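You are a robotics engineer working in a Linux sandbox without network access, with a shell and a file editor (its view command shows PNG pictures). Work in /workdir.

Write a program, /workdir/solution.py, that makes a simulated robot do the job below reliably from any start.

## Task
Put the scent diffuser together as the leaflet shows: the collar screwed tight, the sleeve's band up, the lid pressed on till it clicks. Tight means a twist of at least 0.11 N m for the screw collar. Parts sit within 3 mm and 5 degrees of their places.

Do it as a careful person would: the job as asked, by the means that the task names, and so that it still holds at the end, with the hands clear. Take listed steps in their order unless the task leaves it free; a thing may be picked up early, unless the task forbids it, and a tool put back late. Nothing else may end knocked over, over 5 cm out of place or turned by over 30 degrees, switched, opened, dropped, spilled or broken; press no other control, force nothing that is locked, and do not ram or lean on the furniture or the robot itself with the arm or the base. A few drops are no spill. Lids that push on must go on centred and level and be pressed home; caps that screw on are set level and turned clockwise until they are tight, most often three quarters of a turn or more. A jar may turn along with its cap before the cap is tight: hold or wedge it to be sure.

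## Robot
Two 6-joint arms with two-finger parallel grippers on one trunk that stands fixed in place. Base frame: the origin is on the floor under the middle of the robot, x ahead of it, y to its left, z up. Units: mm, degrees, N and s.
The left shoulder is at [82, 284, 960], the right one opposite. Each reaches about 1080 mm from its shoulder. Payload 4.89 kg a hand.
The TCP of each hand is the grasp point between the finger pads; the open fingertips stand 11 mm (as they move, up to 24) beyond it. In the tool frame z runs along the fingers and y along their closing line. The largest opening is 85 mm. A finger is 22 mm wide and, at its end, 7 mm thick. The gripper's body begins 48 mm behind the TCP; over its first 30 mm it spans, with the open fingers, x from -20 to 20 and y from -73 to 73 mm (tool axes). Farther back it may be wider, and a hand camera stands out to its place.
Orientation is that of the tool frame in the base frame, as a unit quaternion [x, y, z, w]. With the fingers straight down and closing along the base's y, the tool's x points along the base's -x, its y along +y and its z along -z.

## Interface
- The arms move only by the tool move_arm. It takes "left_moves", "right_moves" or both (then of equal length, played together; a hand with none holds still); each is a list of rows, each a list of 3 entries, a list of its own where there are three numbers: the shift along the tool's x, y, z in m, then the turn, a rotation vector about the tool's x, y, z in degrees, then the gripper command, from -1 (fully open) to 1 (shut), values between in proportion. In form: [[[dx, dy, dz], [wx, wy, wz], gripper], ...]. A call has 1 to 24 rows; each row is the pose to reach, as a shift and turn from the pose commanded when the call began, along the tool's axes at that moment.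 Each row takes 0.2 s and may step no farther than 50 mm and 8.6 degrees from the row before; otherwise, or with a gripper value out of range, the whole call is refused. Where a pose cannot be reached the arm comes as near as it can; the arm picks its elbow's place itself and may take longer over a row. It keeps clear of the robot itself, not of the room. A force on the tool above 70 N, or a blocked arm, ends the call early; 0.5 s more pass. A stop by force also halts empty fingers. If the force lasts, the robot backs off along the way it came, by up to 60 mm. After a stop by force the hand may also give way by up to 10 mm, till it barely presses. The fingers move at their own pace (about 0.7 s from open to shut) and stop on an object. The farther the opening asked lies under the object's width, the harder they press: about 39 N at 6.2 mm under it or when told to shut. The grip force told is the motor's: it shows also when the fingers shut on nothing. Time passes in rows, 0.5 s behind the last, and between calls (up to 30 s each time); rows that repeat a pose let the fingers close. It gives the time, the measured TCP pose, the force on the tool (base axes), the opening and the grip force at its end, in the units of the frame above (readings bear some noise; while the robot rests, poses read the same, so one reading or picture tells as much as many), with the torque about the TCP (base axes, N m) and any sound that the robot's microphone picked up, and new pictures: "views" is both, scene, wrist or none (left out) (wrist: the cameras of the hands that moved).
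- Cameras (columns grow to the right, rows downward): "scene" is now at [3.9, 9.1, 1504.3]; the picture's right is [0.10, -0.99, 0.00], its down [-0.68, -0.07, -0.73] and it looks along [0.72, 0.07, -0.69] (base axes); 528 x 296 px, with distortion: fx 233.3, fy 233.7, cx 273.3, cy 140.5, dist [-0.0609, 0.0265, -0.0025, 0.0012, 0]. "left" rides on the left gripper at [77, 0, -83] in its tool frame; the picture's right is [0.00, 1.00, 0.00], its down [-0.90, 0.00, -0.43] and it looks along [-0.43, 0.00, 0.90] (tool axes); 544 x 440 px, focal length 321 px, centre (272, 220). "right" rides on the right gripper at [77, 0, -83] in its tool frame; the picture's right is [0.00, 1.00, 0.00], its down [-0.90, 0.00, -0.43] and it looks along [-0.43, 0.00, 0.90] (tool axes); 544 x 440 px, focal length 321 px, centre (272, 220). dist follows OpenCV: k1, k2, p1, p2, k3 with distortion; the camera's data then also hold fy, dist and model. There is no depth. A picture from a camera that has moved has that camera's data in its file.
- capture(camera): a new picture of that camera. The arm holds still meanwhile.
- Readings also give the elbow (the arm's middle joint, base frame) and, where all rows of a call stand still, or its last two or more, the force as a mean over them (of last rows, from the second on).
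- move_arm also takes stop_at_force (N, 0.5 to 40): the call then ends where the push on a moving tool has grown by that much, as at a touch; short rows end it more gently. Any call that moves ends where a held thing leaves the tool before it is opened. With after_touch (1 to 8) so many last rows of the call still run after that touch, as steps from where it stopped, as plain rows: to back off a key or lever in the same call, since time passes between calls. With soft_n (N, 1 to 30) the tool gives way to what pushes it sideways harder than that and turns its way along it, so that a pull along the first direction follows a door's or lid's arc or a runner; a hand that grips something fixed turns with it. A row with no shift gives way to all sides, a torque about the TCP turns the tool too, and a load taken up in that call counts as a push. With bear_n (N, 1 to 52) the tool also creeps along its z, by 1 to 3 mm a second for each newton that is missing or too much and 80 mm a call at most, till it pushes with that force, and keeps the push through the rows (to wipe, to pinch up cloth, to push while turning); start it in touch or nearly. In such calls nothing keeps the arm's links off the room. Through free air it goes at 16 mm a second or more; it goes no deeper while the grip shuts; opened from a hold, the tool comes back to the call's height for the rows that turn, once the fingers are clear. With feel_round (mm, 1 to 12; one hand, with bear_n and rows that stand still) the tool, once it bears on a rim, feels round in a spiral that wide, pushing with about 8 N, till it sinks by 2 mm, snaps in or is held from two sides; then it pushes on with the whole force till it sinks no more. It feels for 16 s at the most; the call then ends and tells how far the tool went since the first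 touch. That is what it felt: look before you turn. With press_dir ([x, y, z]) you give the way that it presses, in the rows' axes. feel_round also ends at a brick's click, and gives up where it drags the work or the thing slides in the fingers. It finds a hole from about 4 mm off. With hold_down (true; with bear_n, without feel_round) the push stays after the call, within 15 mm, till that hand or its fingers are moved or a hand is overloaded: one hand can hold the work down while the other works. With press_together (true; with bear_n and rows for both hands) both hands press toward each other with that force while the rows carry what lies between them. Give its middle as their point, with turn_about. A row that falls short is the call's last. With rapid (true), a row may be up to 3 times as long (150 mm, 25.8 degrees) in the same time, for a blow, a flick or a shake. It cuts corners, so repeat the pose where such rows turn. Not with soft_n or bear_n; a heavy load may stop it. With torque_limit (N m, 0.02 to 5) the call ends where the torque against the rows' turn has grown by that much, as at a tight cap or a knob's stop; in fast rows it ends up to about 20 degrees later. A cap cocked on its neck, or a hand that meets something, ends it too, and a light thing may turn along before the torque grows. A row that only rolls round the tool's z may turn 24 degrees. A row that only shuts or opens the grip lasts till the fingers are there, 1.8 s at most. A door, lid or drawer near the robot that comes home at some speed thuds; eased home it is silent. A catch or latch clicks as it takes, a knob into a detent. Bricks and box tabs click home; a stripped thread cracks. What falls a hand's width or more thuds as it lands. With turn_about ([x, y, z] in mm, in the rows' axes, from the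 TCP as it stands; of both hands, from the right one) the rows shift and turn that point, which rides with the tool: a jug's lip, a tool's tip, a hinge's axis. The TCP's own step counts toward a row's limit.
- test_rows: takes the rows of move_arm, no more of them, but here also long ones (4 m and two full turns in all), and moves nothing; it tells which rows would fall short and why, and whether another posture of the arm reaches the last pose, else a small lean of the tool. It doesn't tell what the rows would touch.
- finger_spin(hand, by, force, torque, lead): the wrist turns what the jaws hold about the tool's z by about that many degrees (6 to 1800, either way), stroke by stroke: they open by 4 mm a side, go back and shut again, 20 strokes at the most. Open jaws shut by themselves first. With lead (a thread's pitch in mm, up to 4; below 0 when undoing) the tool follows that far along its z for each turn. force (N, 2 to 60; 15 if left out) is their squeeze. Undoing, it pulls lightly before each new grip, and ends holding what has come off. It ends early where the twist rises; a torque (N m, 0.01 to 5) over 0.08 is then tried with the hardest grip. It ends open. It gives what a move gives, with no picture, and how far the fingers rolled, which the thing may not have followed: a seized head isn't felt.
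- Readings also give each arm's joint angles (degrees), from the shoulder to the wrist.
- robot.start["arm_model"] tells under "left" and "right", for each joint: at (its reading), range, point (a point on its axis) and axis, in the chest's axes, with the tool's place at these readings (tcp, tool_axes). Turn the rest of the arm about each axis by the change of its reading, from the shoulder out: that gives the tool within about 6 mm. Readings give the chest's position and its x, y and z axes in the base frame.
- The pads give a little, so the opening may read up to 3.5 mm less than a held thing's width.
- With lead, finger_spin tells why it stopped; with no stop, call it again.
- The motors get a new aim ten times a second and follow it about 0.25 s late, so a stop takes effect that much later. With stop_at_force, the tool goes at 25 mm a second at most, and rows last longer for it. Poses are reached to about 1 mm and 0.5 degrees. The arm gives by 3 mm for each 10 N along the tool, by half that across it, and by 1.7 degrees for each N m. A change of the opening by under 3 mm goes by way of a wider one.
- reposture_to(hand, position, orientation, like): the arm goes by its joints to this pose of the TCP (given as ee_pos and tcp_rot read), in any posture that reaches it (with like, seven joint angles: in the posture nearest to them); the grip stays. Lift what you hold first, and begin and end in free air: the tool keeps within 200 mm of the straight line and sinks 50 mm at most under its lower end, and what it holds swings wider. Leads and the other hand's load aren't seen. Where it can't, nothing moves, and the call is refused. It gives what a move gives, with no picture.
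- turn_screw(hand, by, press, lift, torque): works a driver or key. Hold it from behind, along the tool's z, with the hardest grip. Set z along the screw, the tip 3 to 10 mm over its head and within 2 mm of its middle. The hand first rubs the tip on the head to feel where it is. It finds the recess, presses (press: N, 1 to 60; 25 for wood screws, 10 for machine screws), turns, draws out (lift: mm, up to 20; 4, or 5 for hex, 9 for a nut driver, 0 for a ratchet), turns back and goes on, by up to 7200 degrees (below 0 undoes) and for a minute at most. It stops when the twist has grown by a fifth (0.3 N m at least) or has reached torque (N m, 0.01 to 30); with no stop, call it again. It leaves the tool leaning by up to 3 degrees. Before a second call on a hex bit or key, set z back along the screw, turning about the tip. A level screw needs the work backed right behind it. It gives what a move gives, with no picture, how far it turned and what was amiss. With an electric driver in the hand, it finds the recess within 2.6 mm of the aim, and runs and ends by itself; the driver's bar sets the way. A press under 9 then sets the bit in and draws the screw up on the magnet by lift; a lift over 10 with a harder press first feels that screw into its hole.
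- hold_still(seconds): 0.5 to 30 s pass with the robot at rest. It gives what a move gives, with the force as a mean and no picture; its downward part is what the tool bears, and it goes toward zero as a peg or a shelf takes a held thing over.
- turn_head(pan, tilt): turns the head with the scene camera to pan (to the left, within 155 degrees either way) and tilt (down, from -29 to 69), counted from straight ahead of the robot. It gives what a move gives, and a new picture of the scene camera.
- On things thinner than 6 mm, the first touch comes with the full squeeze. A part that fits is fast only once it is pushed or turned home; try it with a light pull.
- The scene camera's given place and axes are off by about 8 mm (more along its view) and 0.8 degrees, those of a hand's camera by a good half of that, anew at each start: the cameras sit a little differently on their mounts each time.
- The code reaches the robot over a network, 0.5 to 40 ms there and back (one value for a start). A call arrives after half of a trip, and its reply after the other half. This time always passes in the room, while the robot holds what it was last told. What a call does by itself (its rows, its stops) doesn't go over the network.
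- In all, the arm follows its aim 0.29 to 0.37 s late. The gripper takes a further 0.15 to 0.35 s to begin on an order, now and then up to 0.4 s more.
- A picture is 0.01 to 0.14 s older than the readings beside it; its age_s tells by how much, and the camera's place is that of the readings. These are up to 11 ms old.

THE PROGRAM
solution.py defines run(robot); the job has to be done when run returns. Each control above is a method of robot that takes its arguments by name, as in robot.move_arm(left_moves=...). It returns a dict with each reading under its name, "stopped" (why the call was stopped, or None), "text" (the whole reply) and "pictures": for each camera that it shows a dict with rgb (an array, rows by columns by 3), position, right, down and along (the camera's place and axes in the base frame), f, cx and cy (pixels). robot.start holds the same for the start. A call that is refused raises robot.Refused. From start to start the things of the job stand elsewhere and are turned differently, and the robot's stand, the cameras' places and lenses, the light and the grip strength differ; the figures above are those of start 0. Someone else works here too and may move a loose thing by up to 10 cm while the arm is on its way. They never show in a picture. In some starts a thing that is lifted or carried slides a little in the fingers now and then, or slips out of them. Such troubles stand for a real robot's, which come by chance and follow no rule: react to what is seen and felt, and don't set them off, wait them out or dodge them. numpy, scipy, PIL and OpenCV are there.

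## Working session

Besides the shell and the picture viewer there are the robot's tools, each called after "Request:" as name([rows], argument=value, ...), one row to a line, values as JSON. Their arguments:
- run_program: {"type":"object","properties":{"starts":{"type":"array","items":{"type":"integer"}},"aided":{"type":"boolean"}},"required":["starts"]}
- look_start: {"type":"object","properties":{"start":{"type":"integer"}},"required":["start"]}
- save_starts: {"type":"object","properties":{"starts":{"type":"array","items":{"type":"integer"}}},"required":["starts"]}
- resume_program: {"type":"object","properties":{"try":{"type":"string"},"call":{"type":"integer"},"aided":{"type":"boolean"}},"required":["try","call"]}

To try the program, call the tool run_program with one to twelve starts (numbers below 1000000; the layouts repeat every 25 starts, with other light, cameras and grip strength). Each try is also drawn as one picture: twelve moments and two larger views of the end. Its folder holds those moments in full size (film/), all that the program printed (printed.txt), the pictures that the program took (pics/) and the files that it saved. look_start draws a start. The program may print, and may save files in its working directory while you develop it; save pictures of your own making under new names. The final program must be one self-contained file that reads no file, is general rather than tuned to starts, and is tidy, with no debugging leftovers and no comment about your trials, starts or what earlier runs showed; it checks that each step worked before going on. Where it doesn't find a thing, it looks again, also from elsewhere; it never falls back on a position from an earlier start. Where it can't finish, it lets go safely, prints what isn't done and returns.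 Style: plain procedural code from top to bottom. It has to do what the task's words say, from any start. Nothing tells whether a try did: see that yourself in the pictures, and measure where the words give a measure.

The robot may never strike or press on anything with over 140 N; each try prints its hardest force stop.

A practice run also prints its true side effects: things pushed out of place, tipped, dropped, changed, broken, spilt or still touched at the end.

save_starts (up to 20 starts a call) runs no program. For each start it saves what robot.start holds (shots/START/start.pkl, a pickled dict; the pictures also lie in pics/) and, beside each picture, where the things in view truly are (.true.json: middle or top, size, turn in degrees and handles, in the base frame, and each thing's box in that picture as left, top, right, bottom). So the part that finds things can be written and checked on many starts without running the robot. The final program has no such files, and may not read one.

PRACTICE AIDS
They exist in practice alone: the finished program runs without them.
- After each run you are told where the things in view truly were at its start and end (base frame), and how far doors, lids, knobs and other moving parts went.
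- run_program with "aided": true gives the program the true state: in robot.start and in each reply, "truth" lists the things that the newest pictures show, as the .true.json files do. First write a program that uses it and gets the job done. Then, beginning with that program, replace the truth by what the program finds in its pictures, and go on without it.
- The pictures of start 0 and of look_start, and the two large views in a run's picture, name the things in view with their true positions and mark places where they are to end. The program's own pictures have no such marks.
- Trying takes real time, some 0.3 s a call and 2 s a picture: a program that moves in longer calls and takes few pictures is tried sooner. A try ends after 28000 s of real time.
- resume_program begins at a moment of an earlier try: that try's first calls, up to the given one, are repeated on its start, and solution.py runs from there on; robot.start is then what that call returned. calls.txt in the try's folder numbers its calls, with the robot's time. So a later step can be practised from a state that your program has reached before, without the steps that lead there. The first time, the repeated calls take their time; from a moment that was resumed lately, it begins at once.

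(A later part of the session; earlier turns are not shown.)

```bash
cd /workdir && ls -la src dev && wc -l src/*.py && cat src/a_shapes.py src/z_harness.py
```

```text
dev:
total 3800
drwxr-xr-x 3 agent agent    4096 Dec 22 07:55 .
drwxr-xr-x 8 agent agent    4096 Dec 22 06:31 ..
-rw-r--r-- 1 agent agent    2479 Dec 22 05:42 ba.py
-rw-r--r-- 1 agent agent     242 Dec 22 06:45 build.sh
-rw-r--r-- 1 agent agent     455 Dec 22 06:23 cal2.py
-rw-r--r-- 1 agent agent     711 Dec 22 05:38 cam.py
-rw-r--r-- 1 agent agent    3640 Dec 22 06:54 common.py
-rw-r--r-- 1 agent agent    1214 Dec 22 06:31 d1.py
-rw-r--r-- 1 agent agent     796 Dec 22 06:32 d2.py
-rw-r--r-- 1 agent agent    1297 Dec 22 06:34 d3.py
-rw-r--r-- 1 agent agent    1110 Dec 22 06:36 d4.py
-rw-r--r-- 1 agent agent    2257 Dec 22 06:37 d5.py
-rw-r--r-- 1 agent agent    2351 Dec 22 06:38 d6.py
-rw-r--r-- 1 agent agent     759 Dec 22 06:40 d7.py
-rw-r--r-- 1 agent agent     997 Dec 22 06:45 d8.py
-rw-r--r-- 1 agent agent     549 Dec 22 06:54 d9.py
-rw-r--r-- 1 agent agent    1275 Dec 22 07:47 e1.py
-rw-r--r-- 1 agent agent    1309 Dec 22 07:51 e10.py
-rw-r--r-- 1 agent agent    1629 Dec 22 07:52 e11.py
-rw-r--r-- 1 agent agent    2205 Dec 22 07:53 e12.py
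-rw-r--r-- 1 agent agent     609 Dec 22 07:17 e2.py
-rw-r--r-- 1 agent agent     568 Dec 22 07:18 e3.py
-rw-r--r-- 1 agent agent    6173 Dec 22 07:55 e4.py
-rw-r--r-- 1 agent agent     844 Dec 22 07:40 e5.py
-rw-r--r-- 1 agent agent    1001 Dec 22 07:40 e6.py
-rw-r--r-- 1 agent agent     949 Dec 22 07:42 e7.py
-rw-r--r-- 1 agent agent    1647 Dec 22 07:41 e8.py
-rw-r--r-- 1 agent agent    1105 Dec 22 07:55 e9.py
-rw-r--r-- 1 agent agent     449 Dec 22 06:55 ed.py
-rw-r--r-- 1 agent agent     155 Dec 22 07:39 ev.sh
-rw-r--r-- 1 agent agent  688194 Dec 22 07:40 inhand.pkl
-rw-r--r-- 1 agent agent    2313 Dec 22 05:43 lib0.py
-rw-r--r-- 1 agent agent    2328 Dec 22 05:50 lib1.py
-rw-r--r-- 1 agent agent  979452 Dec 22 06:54 m.png
-rw-r--r-- 1 agent agent   87515 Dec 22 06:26 m1.png
-rw-r--r-- 1 agent agent 1416667 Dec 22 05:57 m2.png
-rw-r--r-- 1 agent agent    3726 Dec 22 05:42 meas.py
-rw-r--r-- 1 agent agent     623 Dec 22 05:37 mont.py
-rw-r--r-- 1 agent agent  544210 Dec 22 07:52 o.png
-rw-r--r-- 1 agent agent     787 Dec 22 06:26 plot.py
drwxr-xr-x 2 agent agent    4096 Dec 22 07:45 src_v1
-rw-r--r-- 1 agent agent     511 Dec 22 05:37 summ.py
-rw-r--r-- 1 agent agent     454 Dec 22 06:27 v1.py
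-rw-r--r-- 1 agent agent     415 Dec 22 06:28 v2.py

src:
total 88
drwxr-xr-x 2 agent agent  4096 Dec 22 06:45 .
drwxr-xr-x 8 agent agent  4096 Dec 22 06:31 ..
-rw-r--r-- 1 agent agent  7911 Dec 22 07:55 a_shapes.py
-rw-r--r-- 1 agent agent 10880 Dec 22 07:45 b_vision.py
-rw-r--r-- 1 agent agent  9759 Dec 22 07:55 c_find.py
-rw-r--r-- 1 agent agent  9807 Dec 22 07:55 d_move.py
-rw-r--r-- 1 agent agent  5865 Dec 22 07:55 e_look.py
-rw-r--r-- 1 agent agent 20204 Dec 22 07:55 f_job.py
-rw-r--r-- 1 agent agent  5196 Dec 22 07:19 z_harness.py
  189 src/a_shapes.py
  204 src/b_vision.py
  193 src/c_find.py
  201 src/d_move.py
  123 src/e_look.py
  438 src/f_job.py
   81 src/z_harness.py
 1429 total
"""Puts the scent diffuser together: flask, nozzle, collar, sleeve and lid, in that order.

Lengths are in mm and angles in degrees. A pose is a 4 x 4 matrix in the base frame. A part's own
frame lies in the middle of its foot, with z along its axis. `job` holds all that is known so far.
"""
from itertools import combinations, product
from types import SimpleNamespace

import cv2
import numpy as np
from scipy.optimize import least_squares
from scipy.spatial.transform import Rotation

SIDE = {'left': 1, 'right': -1}
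OTHER = {'left': 'right', 'right': 'left'}
UP = np.array([0.0, 0.0, 1.0])

# Each thing as pieces: form, half width, bottom, top, colour. A piece without a colour is a hollow.
SHAPES = {
    'base': [('round', 51.7, 0, 37.5, 'wood'), ('round', 29.2, 29.5, 38, None), ('square', 16.7, 10, 30, None)],
    'block': [('square', 24.8, 0, 50, 'wood'), ('round', 3, 5, 51, None)],
    'flask': [('round', 8.9, 51, 66, 'red'), ('square', 15.7, 44, 51, 'red'), ('square', 15.7, 0, 44, 'glass'),
              ('round', 4.4, 5, 67, None)],
    'nozzle': [('round', 1.85, 0, 43, 'white'), ('round', 8.5, 43, 45, 'white'), ('round', 5.9, 45, 70, 'white')],
    'collar': [('round', 13.7, 0, 15, 'brass'), ('round', 6.1, 0, 16, None), ('round', 9.5, -1, 12, None)],
    'sleeve': [('round', 28, 0, 78.5, 'white'), ('round', 28, 78.5, 86.2, 'teal'), ('round', 28, 86.2, 95, 'white'),
               ('round', 24.8, -1, 96, None)],
    'lid': [('round', 24.6, 0, 7, 'wood'), ('round', 27.6, 7, 19, 'wood'), ('round', 7, 19, 29, 'wood')],
}
# The rims that show as edges in a picture: form, half width, height.
RIMS = {
    'base': [('round', 51.9, 1), ('round', 51.5, 37.3), ('round', 29, 36.8), ('round', 29.2, 29.9),
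             ('square', 16.6, 29.4), ('square', 16.7, 10.5)],
    'block': [('square', 24.8, 0.7), ('square', 24.9, 50)],
    'flask': [('square', 15.6, 0.8), ('square', 15.9, 51), ('round', 8.9, 51.5), ('round', 8.9, 66), ('round', 4.6, 66)],
    'nozzle': [('round', 1.8, 0.5), ('round', 8.5, 43.2), ('round', 8.4, 45.2), ('round', 6, 45.2),
               ('round', 4.7, 70), ('round', 1, 70.2)],
    'collar': [('round', 13.9, 0.6), ('round', 9.5, 0), ('round', 13.6, 15), ('round', 6.1, 15)],
    'sleeve': [('round', 27.8, 0), ('round', 25, 0), ('round', 28, 78.5), ('round', 28, 86.2), ('round', 28, 95),
               ('round', 24.8, 94.8)],
    'lid': [('round', 24.6, 0), ('round', 27.7, 6.8), ('round', 27.6, 18.7), ('round', 11.9, 21.3), ('round', 7, 29),
            ('round', 2.7, 29.4)],
}
LABEL = 12.6, 25, 46.4  # half width, bottom and top of the label on each face of the flask

ORDER = ['flask', 'nozzle', 'collar', 'sleeve', 'lid']
WIDTH = {'flask': 32, 'nozzle': 12, 'collar': 27.5, 'sleeve': 55.7, 'lid': 55}  # where the fingers hold it
FINGER_FLOOR = {'flask': 31, 'nozzle': 48, 'collar': 2.5, 'sleeve': 52, 'lid': 9}  # the fingers stay above this
SEAT = {'flask': 10, 'nozzle': 33, 'collar': 73, 'sleeve': 30, 'lid': 119}  # its foot over the base's, when set on
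HOME = {**SEAT, 'collar': 67, 'lid': 118}  # the same, when screwed or pressed home
MOUTH = {'flask': 20, 'nozzle': 43, 'collar': 18, 'sleeve': 8, 'lid': 6}  # how far over its seat the fit begins


class Setback(Exception):
    """A step did not work out and has to be begun again."""


# ---------------------------------------------------------------- geometry

def pose_of(position=(0, 0, 0), rotation=np.eye(3)):
    pose = np.eye(4)
    pose[:3, :3], pose[:3, 3] = rotation, position
    return pose


def turn(axes, *angles):
    return Rotation.from_euler(axes, angles if len(angles) > 1 else angles[0], degrees=True).as_matrix()


def nudge(step):
    """The pose that is three shifts and a rotation vector away from the origin."""
    return pose_of(step[:3], Rotation.from_rotvec(step[3:], degrees=True).as_matrix())


def step_of(pose):
    return np.r_[pose[:3, 3], Rotation.from_matrix(pose[:3, :3]).as_rotvec(degrees=True)]


def shifted(poses, shift):
    poses = np.array(poses)
    poses[..., :3, 3] += shift
    return poses


def outward(pose, points):
    return np.asarray(points) @ pose[:3, :3].T + pose[:3, 3]


def inward(pose, points):
    return (np.asarray(points) - pose[:3, 3]) @ pose[:3, :3]


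def unit(vectors):
    return vectors / (np.linalg.norm(vectors, axis=-1, keepdims=True) + 1e-9)


def lean(pose):
    return np.degrees(np.arccos(np.clip(pose[2, 2], -1, 1)))


def bearing(vector):
    return np.degrees(np.arctan2(vector[1], vector[0]))


def wrapped(angle, period=360):
    return (angle + period / 2) % period - period / 2


def scene(job, **assumed):
    """The poses of all things whose places are known or assumed. Mounted parts go along with the base."""
    things = {**job.things, **assumed}
    mounted = {name: things['base'] @ place for name, place in job.mounted.items() if 'base' in things}
    return {**mounted, **things}


def without(things, *names):
    return {name: pose for name, pose in things.items() if name not in names}


def seat_of(job, name, heights=SEAT):
    return shifted(job.things['base'], UP * heights[name])


def height_of(name):
    return max(top for _, _, _, top, colour in SHAPES[name] if colour)


def middle_of(name, pose):
    return outward(pose, UP * height_of(name) / 2)


def spun(name, pose, angle):
    """The pose turned about the vertical through the thing's middle."""
    pivot = pose_of(middle_of(name, pose))
    return pivot @ pose_of(rotation=turn('z', angle)) @ np.linalg.inv(pivot) @ pose


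def flipped(name, pose):
    """The pose with the thing's two ends swapped."""
    return pose @ pose_of(UP * height_of(name), turn('x', 180))


def distance_to(name, pose, points):
    """How far the points lie outside a thing; below zero inside it."""
    x, y, z = np.moveaxis(inward(pose, points), -1, 0)
    radial = {'round': np.hypot(x, y), 'square': np.maximum(abs(x), abs(y))}
    distance = np.inf
    for form, half, bottom, top, colour in SHAPES[name]:
        piece = np.maximum(radial[form] - half, np.maximum(bottom - z, z - top))
        distance = np.minimum(distance, piece) if colour else np.maximum(distance, -piece)
    return distance


def segment(start, end, spacing=2.5):
    count = max(2, int(np.linalg.norm(np.subtract(end, start)) / spacing))
    points = np.linspace(start, end, count + 2)[1:-1]
    return np.hstack([points, np.tile(unit(np.subtract(end, start)), (count, 1))])


def polygon(corners):
    return [segment(corners[k - 1], corners[k]) for k in range(len(corners))]


def outline(name, eye):
    """Points on a thing's edges, each with its tangent, for an eye in the thing's own frame."""
    square = np.array([[1, 1], [-1, 1], [-1, -1], [1, -1]])
    lines = []
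    for form, half, z in RIMS[name]:
        if form == 'round':
            a = np.linspace(0, 2 * np.pi, int(8 + 2.5 * half), endpoint=False)
            lines.append(np.c_[half * np.cos(a), half * np.sin(a), z + 0 * a, -np.sin(a), np.cos(a), 0 * a])
        else:
            lines += polygon(np.c_[half * square, [z] * 4])
    for form, half, bottom, top, colour in SHAPES[name]:
        graze = np.arccos(min(1, half / (np.hypot(eye[0], eye[1]) + 1e-9)))
        sides = np.radians(bearing(eye)) + np.array([graze, -graze])
        corners = half * (np.c_[np.cos(sides), np.sin(sides)] if form == 'round' else square)
        if colour and top - bottom > 3:
            lines += [segment([*corner, bottom], [*corner, top]) for corner in corners]
    if name == 'flask':
        half, bottom, top = LABEL
        label = np.array([[16, -half, bottom], [16, half, bottom], [16, half, top], [16, -half, top]])
        lines += [line for quarter in range(4) for line in polygon(label @ turn('z', 90 * quarter))]
    return np.vstack(lines)


def fingertip(gap):
    """How far the fingertips stand beyond the TCP at this opening."""
    return np.sqrt(57 ** 2 - (gap / 2 - 4.5) ** 2) - 32


# ================================================================ DEV HARNESS
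import pickle as _pk, time as _tm, traceback as _tb, builtins as _bi
np.set_printoptions(precision=2, suppress=True, linewidth=200)
_L = SimpleNamespace(calls=[], notes=[], job=None, f=None, truth={}, seen={})
_TN = {'diffuser base': 'base', 'square flask': 'flask', 'mist nozzle': 'nozzle', 'drying block': 'block', 'screw collar': 'collar', 'diffuser sleeve': 'sleeve', 'diffuser lid': 'lid'}
def _say(*a):
    _L.f.write('%3d %5.0f ' % (len(_L.calls), _L.clock) + ' '.join(str(x) for x in a) + '\n'); _L.f.flush()
def print(*a):
    _say('PRINT', *a); _bi.print(len(_L.calls), *a)
def _watch(j, h, r):
    for t in r.get('truth') or []:
        n = _TN.get(t['name'])
        if n is None or j is None: continue
        held = j.held == n
        c = inward(tool_pose(r, h), t['centre']) if held else np.array(t['centre'])
        o = _L.seen.get(n)
        if o and o[0] == held and np.linalg.norm(c - o[1]) > 2.5 and not (n == 'collar' and n in j.mounted):
            _say('!! TRUTH', n, 'slid' if held else 'moved', (c - o[1]).round(1), 'to', t['centre'], 'tilt', o[2], '->', t['tilt'], 'down', -tool_pose(r, h)[2, :3] if held else '')
            o = None
        if not o or o[0] != held: _L.seen[n] = held, c, t['tilt']
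class _Robot:
    def __init__(s, r): s.r, s.start, s.Refused = r, r.start, r.Refused
    def __getattr__(s, n):
        def call(**k):
            r = getattr(s.r, n)(**k)
            q = {a: b for a, b in r.items() if a not in ('pictures', 'arm_model')}
            q['pictures'] = {c: {a: b for a, b in p.items() if a != 'rgb'} for c, p in (r.get('pictures') or {}).items()}
            j = _L.job
            st = j and dict(things={a: b.copy() for a, b in j.things.items()}, mount=dict(j.mount), held=j.held, grasp=j.grasp, tint=dict(j.tint), table=j.table, corner=j.corner, mounted=list(j.mounted))
            _L.calls.append((n, k, q, st)); _L.clock = r.get('clock', _L.clock)
            for t in r.get('truth') or []:
                if t['name'] in _TN: _L.truth[_TN[t['name']]] = t
            h = 'left' if 'left_moves' in k else 'right'
            _watch(j, h, r)
            if n == 'move_arm' and (r['stopped'] or r.get('heard') or ('bear_n' in k and 'torque_limit' not in k)):
                _say('   call', h, r[h + '_ee_pos'], 'F', r[h + '_force'], 'T', r[h + '_wrist_torque'], 'gap', r[h + '_finger_gap'], r.get('heard') or '', (r['stopped'] or '').split('): ')[-1][:32], {a: b for a, b in k.items() if a in ('bear_n', 'feel_round')} or '')
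            return r
        return call
def _err(name, pose):
    t = _L.truth.get(name)
    if t is None or pose is None: return None
    return '%s lean %.1f/%s' % ((middle_of(name, pose) - t['centre']).round(1), lean(pose), t['tilt']) + (' yaw %.1f' % wrapped(bearing(pose[:, 0]) - t['yaw'], 90) if name in ('base', 'flask', 'block') else '')
def _wrap(name, after):
    f = globals()[name]
    def g(*a, **k):
        if isinstance(a[0], SimpleNamespace): _L.job = a[0]
        t0 = _tm.process_time(); r = f(*a, **k)
        try:
            m = after(r, *a)
            if m is not None: _say(name, m, '(%.0fs)' % (_tm.process_time() - t0) if _tm.process_time() - t0 > 2 else '')
        except Exception as e: _say(name, 'note failed', repr(e))
        return r
    globals()[name] = g
_wrap('use', lambda r, j, h: None)
_wrap('search', lambda r, j, v, n, t: '%s %s %s' % (n, _err(n, r), r is not None and '%.2f' % support(j, v, n, r, j.things)))
_wrap('measure', lambda r, j, v, n, *p: '%s %s %.2f' % (n, _err(n, r), support(j, v, n, j.things[n] if r is None else r, j.things)))
_wrap('calibrate_on_parts', lambda r, j, h, v, t: '%s %s ' % (h, step_of(j.mount[h])) + ' '.join('%s%s' % (n[:2], (middle_of(n, p) - _L.truth[n]['centre']).round(1)) for n, p in t.items() if n in _L.truth))
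_wrap('plan_transfer', lambda r, j, n, *a: '%s %s' % (n, r and (r[0], np.round(r[1]))))
_wrap('plan_strokes', lambda r, j: r)
_wrap('bears_twist', lambda r, j, h: '%s %s' % (r, [c[2][h + '_wrist_torque'][2] for c in _L.calls[-7:]]))
_wrap('pick_up', lambda r, j, h, n, *a: '%s %s gap %s' % (n, _err(n, here(j, h) @ j.grasp), j.reply[h + '_finger_gap']))
def _slide(r, j, v):
    b = [SimpleNamespace(**{**vars(v), 'load': None})]
    return '%s %s %s %.2f' % (j.held, r, _err(j.held, v.tool @ j.grasp), support(j, b, j.held, v.tool @ j.grasp, {}))
_wrap('follow_slide', _slide)
_fs = follow_slide
def follow_slide(j, v):
    t = _L.truth.get(j.held)
    if t and np.linalg.norm(middle_of(j.held, v.tool @ j.grasp) - t['centre']) < 3.5: return False
    return _fs(j, v)
_wrap('insert', lambda r, j, h, n: '%s off seat %s' % (n, ((here(j, h) @ j.grasp) - seat_of(j, n))[:3, 3]))
_wrap('check_seat', lambda r, j, h, n, H: '%s %s off %s truth %s' % (n, r, middle_of(n, j.things[n]) - middle_of(n, seat_of(j, n, H)), _err(n, j.things[n])))
_run = run
def run(robot):
    _L.f, _L.clock = open('log.txt', 'w'), 0
    try: _run(_Robot(robot))
    except Exception: _say(_tb.format_exc()); _bi.print(_tb.format_exc()[-600:])
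    _say('END cpu %.0f' % _tm.process_time())
    _pk.dump((_L.calls, _L.job.room), open('calls.pkl', 'wb'))
```

```bash
cd /workdir && cat src/b_vision.py
```

```text
# ---------------------------------------------------------------- pictures

def make_view(reply, hand):
    """A hand camera's picture with all that is needed to measure in it."""
    picture = reply['pictures'][hand]
    u, _, v = np.linalg.svd(np.array([picture['right'], picture['down'], picture['along']]).T)
    rgb = picture['rgb'].astype(np.float32)
    tone = cv2.GaussianBlur(rgb, (0, 0), 0.6) / (cv2.GaussianBlur(rgb.mean(2), (0, 0), 8)[..., None] + 15)
    dx, dy = (cv2.Sobel(tone, cv2.CV_32F, a, 1 - a, scale=1 / 8) for a in (1, 0))
    slopes = np.dstack([(dx * dx).mean(2), 2 * (dx * dy).mean(2), (dy * dy).mean(2)])
    return SimpleNamespace(hand=hand, given=pose_of(picture['position'], u @ v), f=picture['f'],
                           centre=np.array([picture['cx'], picture['cy']]), rgb=picture['rgb'], tone=tone,
                           slopes=cv2.GaussianBlur(slopes, (0, 0), 0.8), tool=tool_pose(reply, hand),
                           gap=reply[hand + '_finger_gap'], load=None)


def tool_pose(reply, hand):
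    return pose_of(reply[hand + '_ee_pos'], Rotation.from_quat(reply[hand + '_tcp_rot']).as_matrix())


def camera_of(job, view):
    return view.given @ job.mount[view.hand]


def project(job, view, points):
    seen = inward(camera_of(job, view), points)
    return seen[..., :2] / np.maximum(seen[..., 2:], 1) * view.f + view.centre


def rays(view, camera, pixels):
    return unit(np.insert((pixels - view.centre) / view.f, 2, 1, axis=-1) @ camera[:3, :3].T)


def sample(image, pixels):
    """The image's values between its pixels; zero outside it."""
    shape = pixels.shape[:-1] + image.shape[2:]
    if not pixels.size:
        return np.zeros(shape)
    where = pixels.reshape(len(pixels), -1, 2).astype(np.float32)
    return cv2.remap(image, where, None, cv2.INTER_LINEAR).reshape(shape)


def clear_of_fingers(job, view, with_load=True):
    """One where the picture shows the room and zero where it shows the gripper or its load."""
    half, tip = view.gap / 2, fingertip(view.gap)
    pad = [(11, half, tip), (11, half + 7, tip), (11, half, tip - 38), (11, half + 14, tip - 38)]
    link = [(12, half, tip - 38), (12, half + 16, tip - 34), (16, 14, -85), (16, 73, -85), (16, half + 33, -52)]
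    hulls = [np.vstack([np.multiply(piece, (1, side, 1)), np.multiply(piece, (-1, side, 1))])
             for piece, side in product((pad, link), (1, -1))]
    mask = np.ones(view.rgb.shape[:2], np.float32)
    for corners in hulls + ([view.load] if with_load and view.load is not None else []):
        pixels = project(job, view, outward(view.tool, corners))
        cv2.fillConvexPoly(mask, cv2.convexHull(pixels.astype(np.int32)), 0)
    return cv2.erode(mask, np.ones((5, 5)), borderValue=0)


def feature_pairs(views):
    """Spots that two pictures have in common, for every pair of pictures."""
    sift = cv2.SIFT_create(contrastThreshold=0.01, enable_precise_upscale=True)
    spots = [sift.detectAndCompute(cv2.cvtColor(view.rgb, cv2.COLOR_RGB2GRAY), None) for view in views]
    pairs = []
    for (a, (keys_a, marks_a)), (b, (keys_b, marks_b)) in combinations(zip(views, spots), 2):
        if min(len(keys_a), len(keys_b)) < 5 or np.linalg.norm((a.given - b.given)[:3, 3]) < 30:
            continue
        at_a, at_b = cv2.KeyPoint_convert(keys_a), cv2.KeyPoint_convert(keys_b)
        possible = abs(ray_miss(np.eye(4), a, b, at_a[:, None], at_b[None])) < 9
        nearest = cv2.BFMatcher().knnMatch(marks_a, marks_b, k=2, mask=possible.astype(np.uint8), compactResult=True)
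        both = np.array([(at_a[two[0].queryIdx], at_b[two[0].trainIdx]) for two in nearest if len(two) == 2
                         and two[0].distance < min(0.65 * two[1].distance, 250) and keys_a[two[0].queryIdx].size < 8])
        if len(both) >= 3:
            pairs.append((a, b, *both[np.linalg.norm(both[:, 0] - both[:, 1], axis=1) > 4].transpose(1, 0, 2)))
    return pairs


def ray_miss(mount, a, b, pixels_a, pixels_b):
    """By how many pixels the rays to a spot in two views miss each other."""
    first, second = a.given @ mount, b.given @ mount
    baseline = unit((second - first)[:3, 3])
    ray_a, ray_b = rays(a, first, pixels_a), rays(b, second, pixels_b)
    across_a, across_b = np.cross(baseline, ray_a), np.cross(baseline, ray_b)
    return a.f * (across_a * ray_b).sum(-1) / np.sqrt((across_a ** 2).sum(-1) + (across_b ** 2).sum(-1))


def calibrate(job, hand, views):
    """Finds how a hand's camera really sits on its mount, from the spots that its pictures have in common."""
    pairs = feature_pairs(views)
    spread, step = np.array([4, 4, 6, 0.5, 0.5, 0.5]), np.zeros(6)

    def misses(step, scale):
        softened = [np.arctan(ray_miss(nudge(step), *pair) / scale) * scale / 0.6 for pair in pairs]
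        return np.concatenate(softened + [step / spread])

    for scale in (3, 1.5, 0.7):
        fit = least_squares(misses, step, x_scale=spread, args=(scale,))
        step = fit.x
    job.mount[hand] = nudge(step)
    job.mount_weight[hand] = fit.jac.T @ fit.jac / 4 + np.diag(spread ** -2.0)


# ---------------------------------------------------------------- fitting shapes to edges

def visible_edges(job, view, name, pose):
    """The edge points of a thing that this view shows, and the edges' normals in the picture."""
    eye = camera_of(job, view)[:3, 3]
    edges = outline(name, inward(pose, eye))
    points, tangents = outward(pose, edges[:, :3]), edges[:, 3:] @ pose[:3, :3].T
    pixels = project(job, view, points)
    along = project(job, view, points + tangents) - pixels
    shown = sample(clear_of_fingers(job, view, name != job.held), pixels) > 0.99
    sight = points[:, None] + unit(eye - points)[:, None] * np.arange(2, 130, 1.6)[:, None]
    for other, where in scene(job, **{name: pose}).items():
        if np.linalg.norm((where - pose)[:3, 3]) < 200:
            shown[shown] = distance_to(other, where, sight[shown]).min(1, initial=1) > -0.4
    return points[shown], unit(along[shown, ::-1] * [-1, 1])


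def edge_strength(job, view, points, normals):
    """From zero to one: how clear an edge the picture has at these points, across these normals."""
    slopes = sample(view.slopes, project(job, view, points))
    nx, ny = normals.T
    across = slopes[..., 0] * nx * nx + slopes[..., 1] * nx * ny + slopes[..., 2] * ny * ny
    contrast = np.maximum(2 * across - slopes[..., 0] - slopes[..., 2], 0)
    return contrast / (contrast + 0.03 ** 2)


def edge_offsets(job, view, points, normals, reach):
    """How far along its normal the picture's edge lies from each point, and how much that counts."""
    steps = np.arange(-reach - 1, reach + 1.01, 0.5)
    profile = sample(view.tone, project(job, view, points)[:, None] + normals[:, None] * steps[:, None])
    slope = np.sqrt(((profile[:, 2:] - profile[:, :-2]) ** 2).mean(2))
    before, here, after = slope[:, :-2], slope[:, 1:-1], slope[:, 2:]
    peaks = here * (here > before) * (here >= after) * np.exp(-(steps[2:-2] / reach) ** 2)
    best = np.arange(len(points)), peaks.argmax(1)
    between = 0.25 * (before - after)[best] / np.minimum((before + after - 2 * here)[best], -1e-6)
    weight = (peaks[best] > 0) * here[best] ** 2 / (here[best] ** 2 + 0.06 ** 2)
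    return steps[2:-2][best[1]] + np.clip(between, -0.5, 0.5), weight


def edge_equations(job, view, name, pose, pivot, reach):
    """Weighted linear equations for a nudge of the thing about the pivot and of the camera on its mount."""
    points, normals = visible_edges(job, view, name, pose)
    offsets, weight = edge_offsets(job, view, points, normals, reach)
    camera = camera_of(job, view)
    seen = inward(camera, points)
    pull = view.f / seen[:, 2:] * np.c_[normals, -(normals * seen[:, :2]).sum(1) / seen[:, 2]]
    pull_there = pull @ camera[:3, :3].T @ pivot[:3, :3]
    rows = np.c_[pull_there, np.radians(np.cross(inward(pivot, points), pull_there)),
                 -pull, -np.radians(np.cross(seen, pull)), offsets]
    return rows * np.sqrt(weight / (1 + (3 * offsets / reach) ** 2))[:, None]


def refine(job, views, name, pose, freedom, axes=np.eye(3)):
    """Draws a pose onto the pictures' edges; freedom tells how far it may shift and turn about the axes."""
    total, stiffness = np.zeros(6), np.diag(np.maximum(freedom, 1e-3) ** -2.0)
    for reach in (3, 2.5, 2, 1.5, 1.5):
        pivot = pose_of(middle_of(name, pose), axes)
        rows = np.vstack([edge_equations(job, view, name, pose, pivot, reach) for view in views])
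        step = np.linalg.solve(rows[:, :6].T @ rows[:, :6] + stiffness, rows[:, :6].T @ rows[:, 12] - stiffness @ total)
        total += step
        pose = pivot @ nudge(step) @ np.linalg.inv(pivot) @ pose
    return pose


def best_nudge(job, views, name, pose, choices, axes=np.eye(3)):
    """Tries all combinations of the choices for the six ways to move and gives the pose that fits best."""
    steps = np.array(list(product(*choices)), float)
    turns = Rotation.from_rotvec(steps[:, 3:], degrees=True).as_matrix()
    pivot = pose_of(middle_of(name, pose), axes)
    score = np.zeros(len(steps))
    for view in views:
        points, normals = visible_edges(job, view, name, pose)
        moved = inward(pivot, points) @ turns.transpose(0, 2, 1) + steps[:, None, :3]
        score += edge_strength(job, view, outward(pivot, moved), normals).sum(1)
    return pivot @ nudge(steps[score.argmax()]) @ np.linalg.inv(pivot) @ pose


def support(job, views, name, pose):
    """The share of a thing's edges that the pictures bear out."""
    found = np.concatenate([edge_strength(job, view, *visible_edges(job, view, name, pose)) for view in views])
    return found.sum() / (len(found) + 10)


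def calibrate_on_parts(job, hand, views):
    """Fits a camera's mount and the places of the standing things to its pictures, all together."""
    things = job.things
    size = 6 * len(things) + 6
    drift = np.zeros(size)
    prior = np.diag(np.tile([0.01, 0.01, 0.01, 1e6, 1e6, 0.01], len(things) + 1))
    prior[-6:, -6:] = job.mount_weight[hand]
    for reach in (5, 4, 3, 2, 1.5, 1.5):
        normal, target = prior.copy(), -prior @ drift
        pivots = [pose_of(middle_of(name, pose)) for name, pose in things.items()]
        for (k, name), view in product(enumerate(things), views):
            rows = edge_equations(job, view, name, things[name], pivots[k], reach)
            columns = np.r_[6 * k:6 * k + 6, size - 6:size]
            normal[np.ix_(columns, columns)] += rows[:, :12].T @ rows[:, :12]
            target[columns] += rows[:, :12].T @ rows[:, 12]
        steps = np.linalg.solve(normal, target)
        drift += steps
        for name, pivot, step in zip(things, pivots, steps.reshape(-1, 6)):
            things[name] = pivot @ nudge(step) @ np.linalg.inv(pivot) @ things[name]
        job.mount[hand] = job.mount[hand] @ nudge(steps[-6:])
```

```bash
cd /workdir && cat src/c_find.py
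```

```text
# ---------------------------------------------------------------- finding things

# Colours as ranges of log(red / green), log(green / blue), their difference and log(brightness),
# each counted from the table's own.
COLOURS = {
    'table': [(-0.045, 0.045), (-0.06, 0.06), (-1, 1), (-1.0, 0.5)],
    'wood': [(0.055, 0.24), (0.02, 0.38), (-0.16, 0.07), (-1.3, 0.5)],
    'red': [(0.0, 1.5), (-0.3, 0.6), (0.08, 1.5), (-3, -0.25)],
    'brass': [(-0.15, 0.3), (0.15, 1.5), (-1.5, -0.19), (-1.6, 1.5)],
    'white': [(-0.24, -0.03), (-0.3, -0.035), (-0.12, 0.15), (-1.0, 1.5)],
}
# The leans at which each thing can rest on the table.
LEANS = {'base': [0], 'block': [0], 'flask': [0, 90], 'nozzle': [0, 96], 'collar': [0, 90, 180],
         'sleeve': [0, 90, 180], 'lid': [0, 90, 155, 180]}
NOZZLE_IN_BLOCK = 7  # height of the nozzle's foot over the table
SURE = 0.56  # the share of its edges that must show for a thing to count as seen
CELL, CELLS, LEVELS = 4, 240, 40  # the grid in which things are sought


def tints(view):
    logs = np.log(cv2.GaussianBlur(view.rgb.astype(np.float32), (0, 0), 1) + 8)
    red, blue = logs[..., 0] - logs[..., 1], logs[..., 1] - logs[..., 2]
    return np.dstack([red, blue, red - blue, logs.mean(2)])


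def table_tint(views):
    """The commonest warm colour in these pictures, which is the table's."""
    pixels = np.vstack([tints(view)[::3, ::3].reshape(-1, 4) for view in views])
    pixels = pixels[(pixels[:, 0] + pixels[:, 1] > 0.15) & (pixels[:, 3] > 3.6)]
    counts, reds, blues = np.histogram2d(pixels[:, 0], pixels[:, 1], 60, [(-0.15, 0.45), (-0.1, 0.5)])
    i, j = np.unravel_index(cv2.GaussianBlur(counts, (0, 0), 2).argmax(), counts.shape)
    return np.median(pixels[np.hypot(pixels[:, 0] - reds[i], pixels[:, 1] - blues[j]) < 0.05], 0)


def colour_mask(job, view, colour):
    low, high = np.transpose(COLOURS[colour])
    tint = tints(view) - job.tint[view.hand]
    return ((tint > low) & (tint < high)).all(2).astype(np.float32)


def from_above(job, view, image, height):
    """An image laid onto the grid as if all that it shows lay at this height."""
    lens = np.array([[view.f, 0, view.centre[0]], [0, view.f, view.centre[1]], [0, 0, 1]])
    matrix = lens @ np.linalg.inv(camera_of(job, view))[:3]
    plane = np.c_[matrix[:, :2] * CELL, matrix @ [*job.corner, height, 1]]
    ahead = plane[2, 0] * np.arange(CELLS) + plane[2, 1] * np.arange(CELLS)[:, None] + plane[2, 2] > 1
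    laid = cv2.warpPerspective(image, plane, (CELLS, CELLS), flags=cv2.INTER_LINEAR | cv2.WARP_INVERSE_MAP)
    return ahead[..., None] * np.atleast_3d(laid)


def table_height(job, views):
    """The height at which the grain of the table lies alike in all views."""
    grains = []
    for view in views:
        grain = cv2.GaussianBlur(view.tone.mean(2), (0, 0), 1.2) - cv2.GaussianBlur(view.tone.mean(2), (0, 0), 4)
        bare = cv2.erode(colour_mask(job, view, 'table') * clear_of_fingers(job, view), np.ones((3, 3)))
        grains.append(np.clip(grain, -0.02, 0.02) * bare)
    heights, likeness = job.table + np.arange(-130, 130, 2), []
    for height in heights:
        laid = np.array([from_above(job, view, grain, height) for view, grain in zip(views, grains)])
        likeness.append((laid.sum(0) ** 2).sum() / ((laid ** 2).sum() + 1e-9))
    if max(likeness) < 1.9:
        raise Setback('the pictures of the table do not agree')
    return heights[np.argmax(likeness)]


def colour_votes(job, views, colour, levels):
    """For each cell of the grid: how many views show it in this colour, and how many show it at all."""
    votes = np.zeros((levels, CELLS, CELLS, 2), np.float32)
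    for view in views:
        clear = clear_of_fingers(job, view)
        image = np.dstack([colour_mask(job, view, colour) * clear, clear])
        for level in range(levels):
            votes[level] += from_above(job, view, image, job.table + level * CELL)
    return votes[..., 0], votes[..., 1]


def bare_table(job, views):
    shown, seen = (votes[0] for votes in colour_votes(job, views, 'table', 1))
    return (shown > 0.9) & (shown > 0.3 * seen)


def grid_points(job):
    return job.corner + CELL * np.dstack(np.meshgrid(np.arange(CELLS), np.arange(CELLS)))


def map_table(job, views):
    """Notes for each cell how far it lies from anything that is neither bare table nor a known thing."""
    bare = bare_table(job, views)
    points = np.dstack([grid_points(job), np.full((CELLS, CELLS), job.table + 3)])
    for name, pose in job.things.items():
        bare |= distance_to(name, pose, points) < 22
    bare = cv2.morphologyEx(bare.astype(np.uint8), cv2.MORPH_CLOSE, np.ones((5, 5)))
    job.room = CELL * cv2.distanceTransform(bare, cv2.DIST_L2, 5)


def room_at(job, points):
    i, j = np.moveaxis(np.clip((points[..., :2] - job.corner) / CELL + 0.5, 0, CELLS - 1).astype(int), -1, 0)
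    return job.room[j, i]


def resting(name, tilt, heading):
    """The pose in which a thing rests at this lean with its middle over the origin."""
    pose = pose_of(rotation=turn('yz', tilt, heading))
    lowest = outward(pose, outline(name, UP)[:, :3])[:, 2].min() if tilt else -NOZZLE_IN_BLOCK * (name == 'nozzle')
    return shifted(pose, [*-middle_of(name, pose)[:2], -lowest])


def stencil(name):
    """Points within the pieces that have a thing's main colour, and points in a shell around the thing."""
    points = np.random.default_rng(0).uniform([-64, -64, -12], [64, 64, 108], (200000, 3))
    x, y, z = points.T
    inside, gap = False, np.inf
    for form, half, bottom, top, colour in SHAPES[name]:
        if colour and half > 3:
            beyond = np.maximum(np.hypot(x, y) - half, np.maximum(bottom - z, z - top))
            inside |= (beyond < -1) & (colour == SHAPES[name][0][4])
            gap = np.minimum(gap, beyond - 0.2 * half * (form == 'square'))
    return points[inside][:100], points[(gap > 5) & (gap < 11)][:180]


def colour_share(job, views, name):
    """For each cell of the grid: from zero to one, how well the views agree that it has a thing's main colour."""
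    shown, seen = colour_votes(job, views, SHAPES[name][0][4], LEVELS)
    return (shown / (seen + 0.3)) ** 3


def resting_poses(job, views, name):
    """Poses of a thing at rest on the table that fit the colours in the views, each with a score."""
    share = np.pad(colour_share(job, views, name), [(0, 0), (20, 20), (20, 20)])
    ground = (bare_table(job, views) | (job.room > 0)).astype(np.float32)
    vacant = np.minimum(2 * cv2.GaussianBlur(ground, (0, 0), 45 / CELL), 1)
    for other, pose in job.things.items():
        if {name, other} != {'block', 'nozzle'}:
            reach = 55 if other == 'base' else 22
            vacant *= np.linalg.norm(grid_points(job) - middle_of(other, pose)[:2], axis=2) > reach
    found, points = [], stencil(name)
    for tilt in LEANS[name]:
        poses = [resting(name, tilt, heading) for heading in (range(0, 360, 20) if tilt % 180 else [0])]
        scores = []
        for pose in poses:
            cells = [np.rint(outward(pose, group) / CELL).astype(int) + [20, 20, 0] for group in points]
            inside, around = (np.mean([share[k, j:j + CELLS, i:i + CELLS] for i, j, k in group if k >= 0], 0)
                              for group in cells)
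            scores.append((inside - around) * vacant)
        scores = np.array(scores)
        for _ in range(3):
            k, j, i = np.unravel_index(scores.argmax(), scores.shape)
            place = [*(job.corner + CELL * np.array([i, j])), job.table]
            ways = (k, (k + 9) % 18) if tilt == 90 else (k,)
            found += [(scores[k, j, i], shifted(poses[way], place)) for way in ways]
            scores[:, max(j - 8, 0):j + 9, max(i - 8, 0):i + 9] = -1
    return [(score, pose) for score, pose in found if score > 0.1]


def fit_nearby(job, views, name, pose, play):
    """The pose within this play of a thing at rest that fits the pictures best."""
    shifts = np.arange(-play, play + 0.1, 1.5)
    lying = 5 < lean(pose) < 175
    square = any(form == 'square' for form, *_ in SHAPES[name])
    angles = (-12, -6, 0, 6, 12) if lying else range(-45, 45, 9) if square and play > 6 else [0]
    tried = [best_nudge(job, views, name, spun(name, pose, angle), [shifts, shifts, [0], [0], [0], [0]])
             for angle in angles]
    pose = max(tried, key=lambda one: support(job, views, name, one))
    return refine(job, views, name, pose, [5, 5, 0 if name == 'base' else 2, 3 * lying, 3 * lying, 10])


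def plausible(job, name, pose):
    """Tells whether a pose keeps out of the other things and has not been ruled out by a close look."""
    points = outward(pose, outline(name, UP)[:, :3])
    depth = min((distance_to(other, where, points).min() for other, where in job.things.items() if other != name),
                default=0)
    return depth > -5 and not any(
        other == name and np.linalg.norm((where - pose)[:3, 3]) < 12 and where[:3, 2] @ pose[:3, 2] > 0.9
        for other, where in job.ruled_out)


def search(job, views, name):
    """Where a thing is according to these views, or None."""
    candidates = resting_poses(job, views, name)
    if name == 'nozzle' and 'block' in job.things:
        candidates.append((0.3, shifted(job.things['block'], UP * NOZZLE_IN_BLOCK)))
    if name == ORDER[min(len(job.mounted), 4)] and 'base' in job.things:
        candidates.append((0.3, seat_of(job, name)))
    best, best_merit = None, 0
    for score, pose in candidates:
        pose = fit_nearby(job, views, name, pose, 9)
        share = support(job, views, name, pose)
        if share > SURE - 0.04 and share + score / 3 > best_merit and plausible(job, name, pose):
            best, best_merit = pose, share + score / 3
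    return best
```

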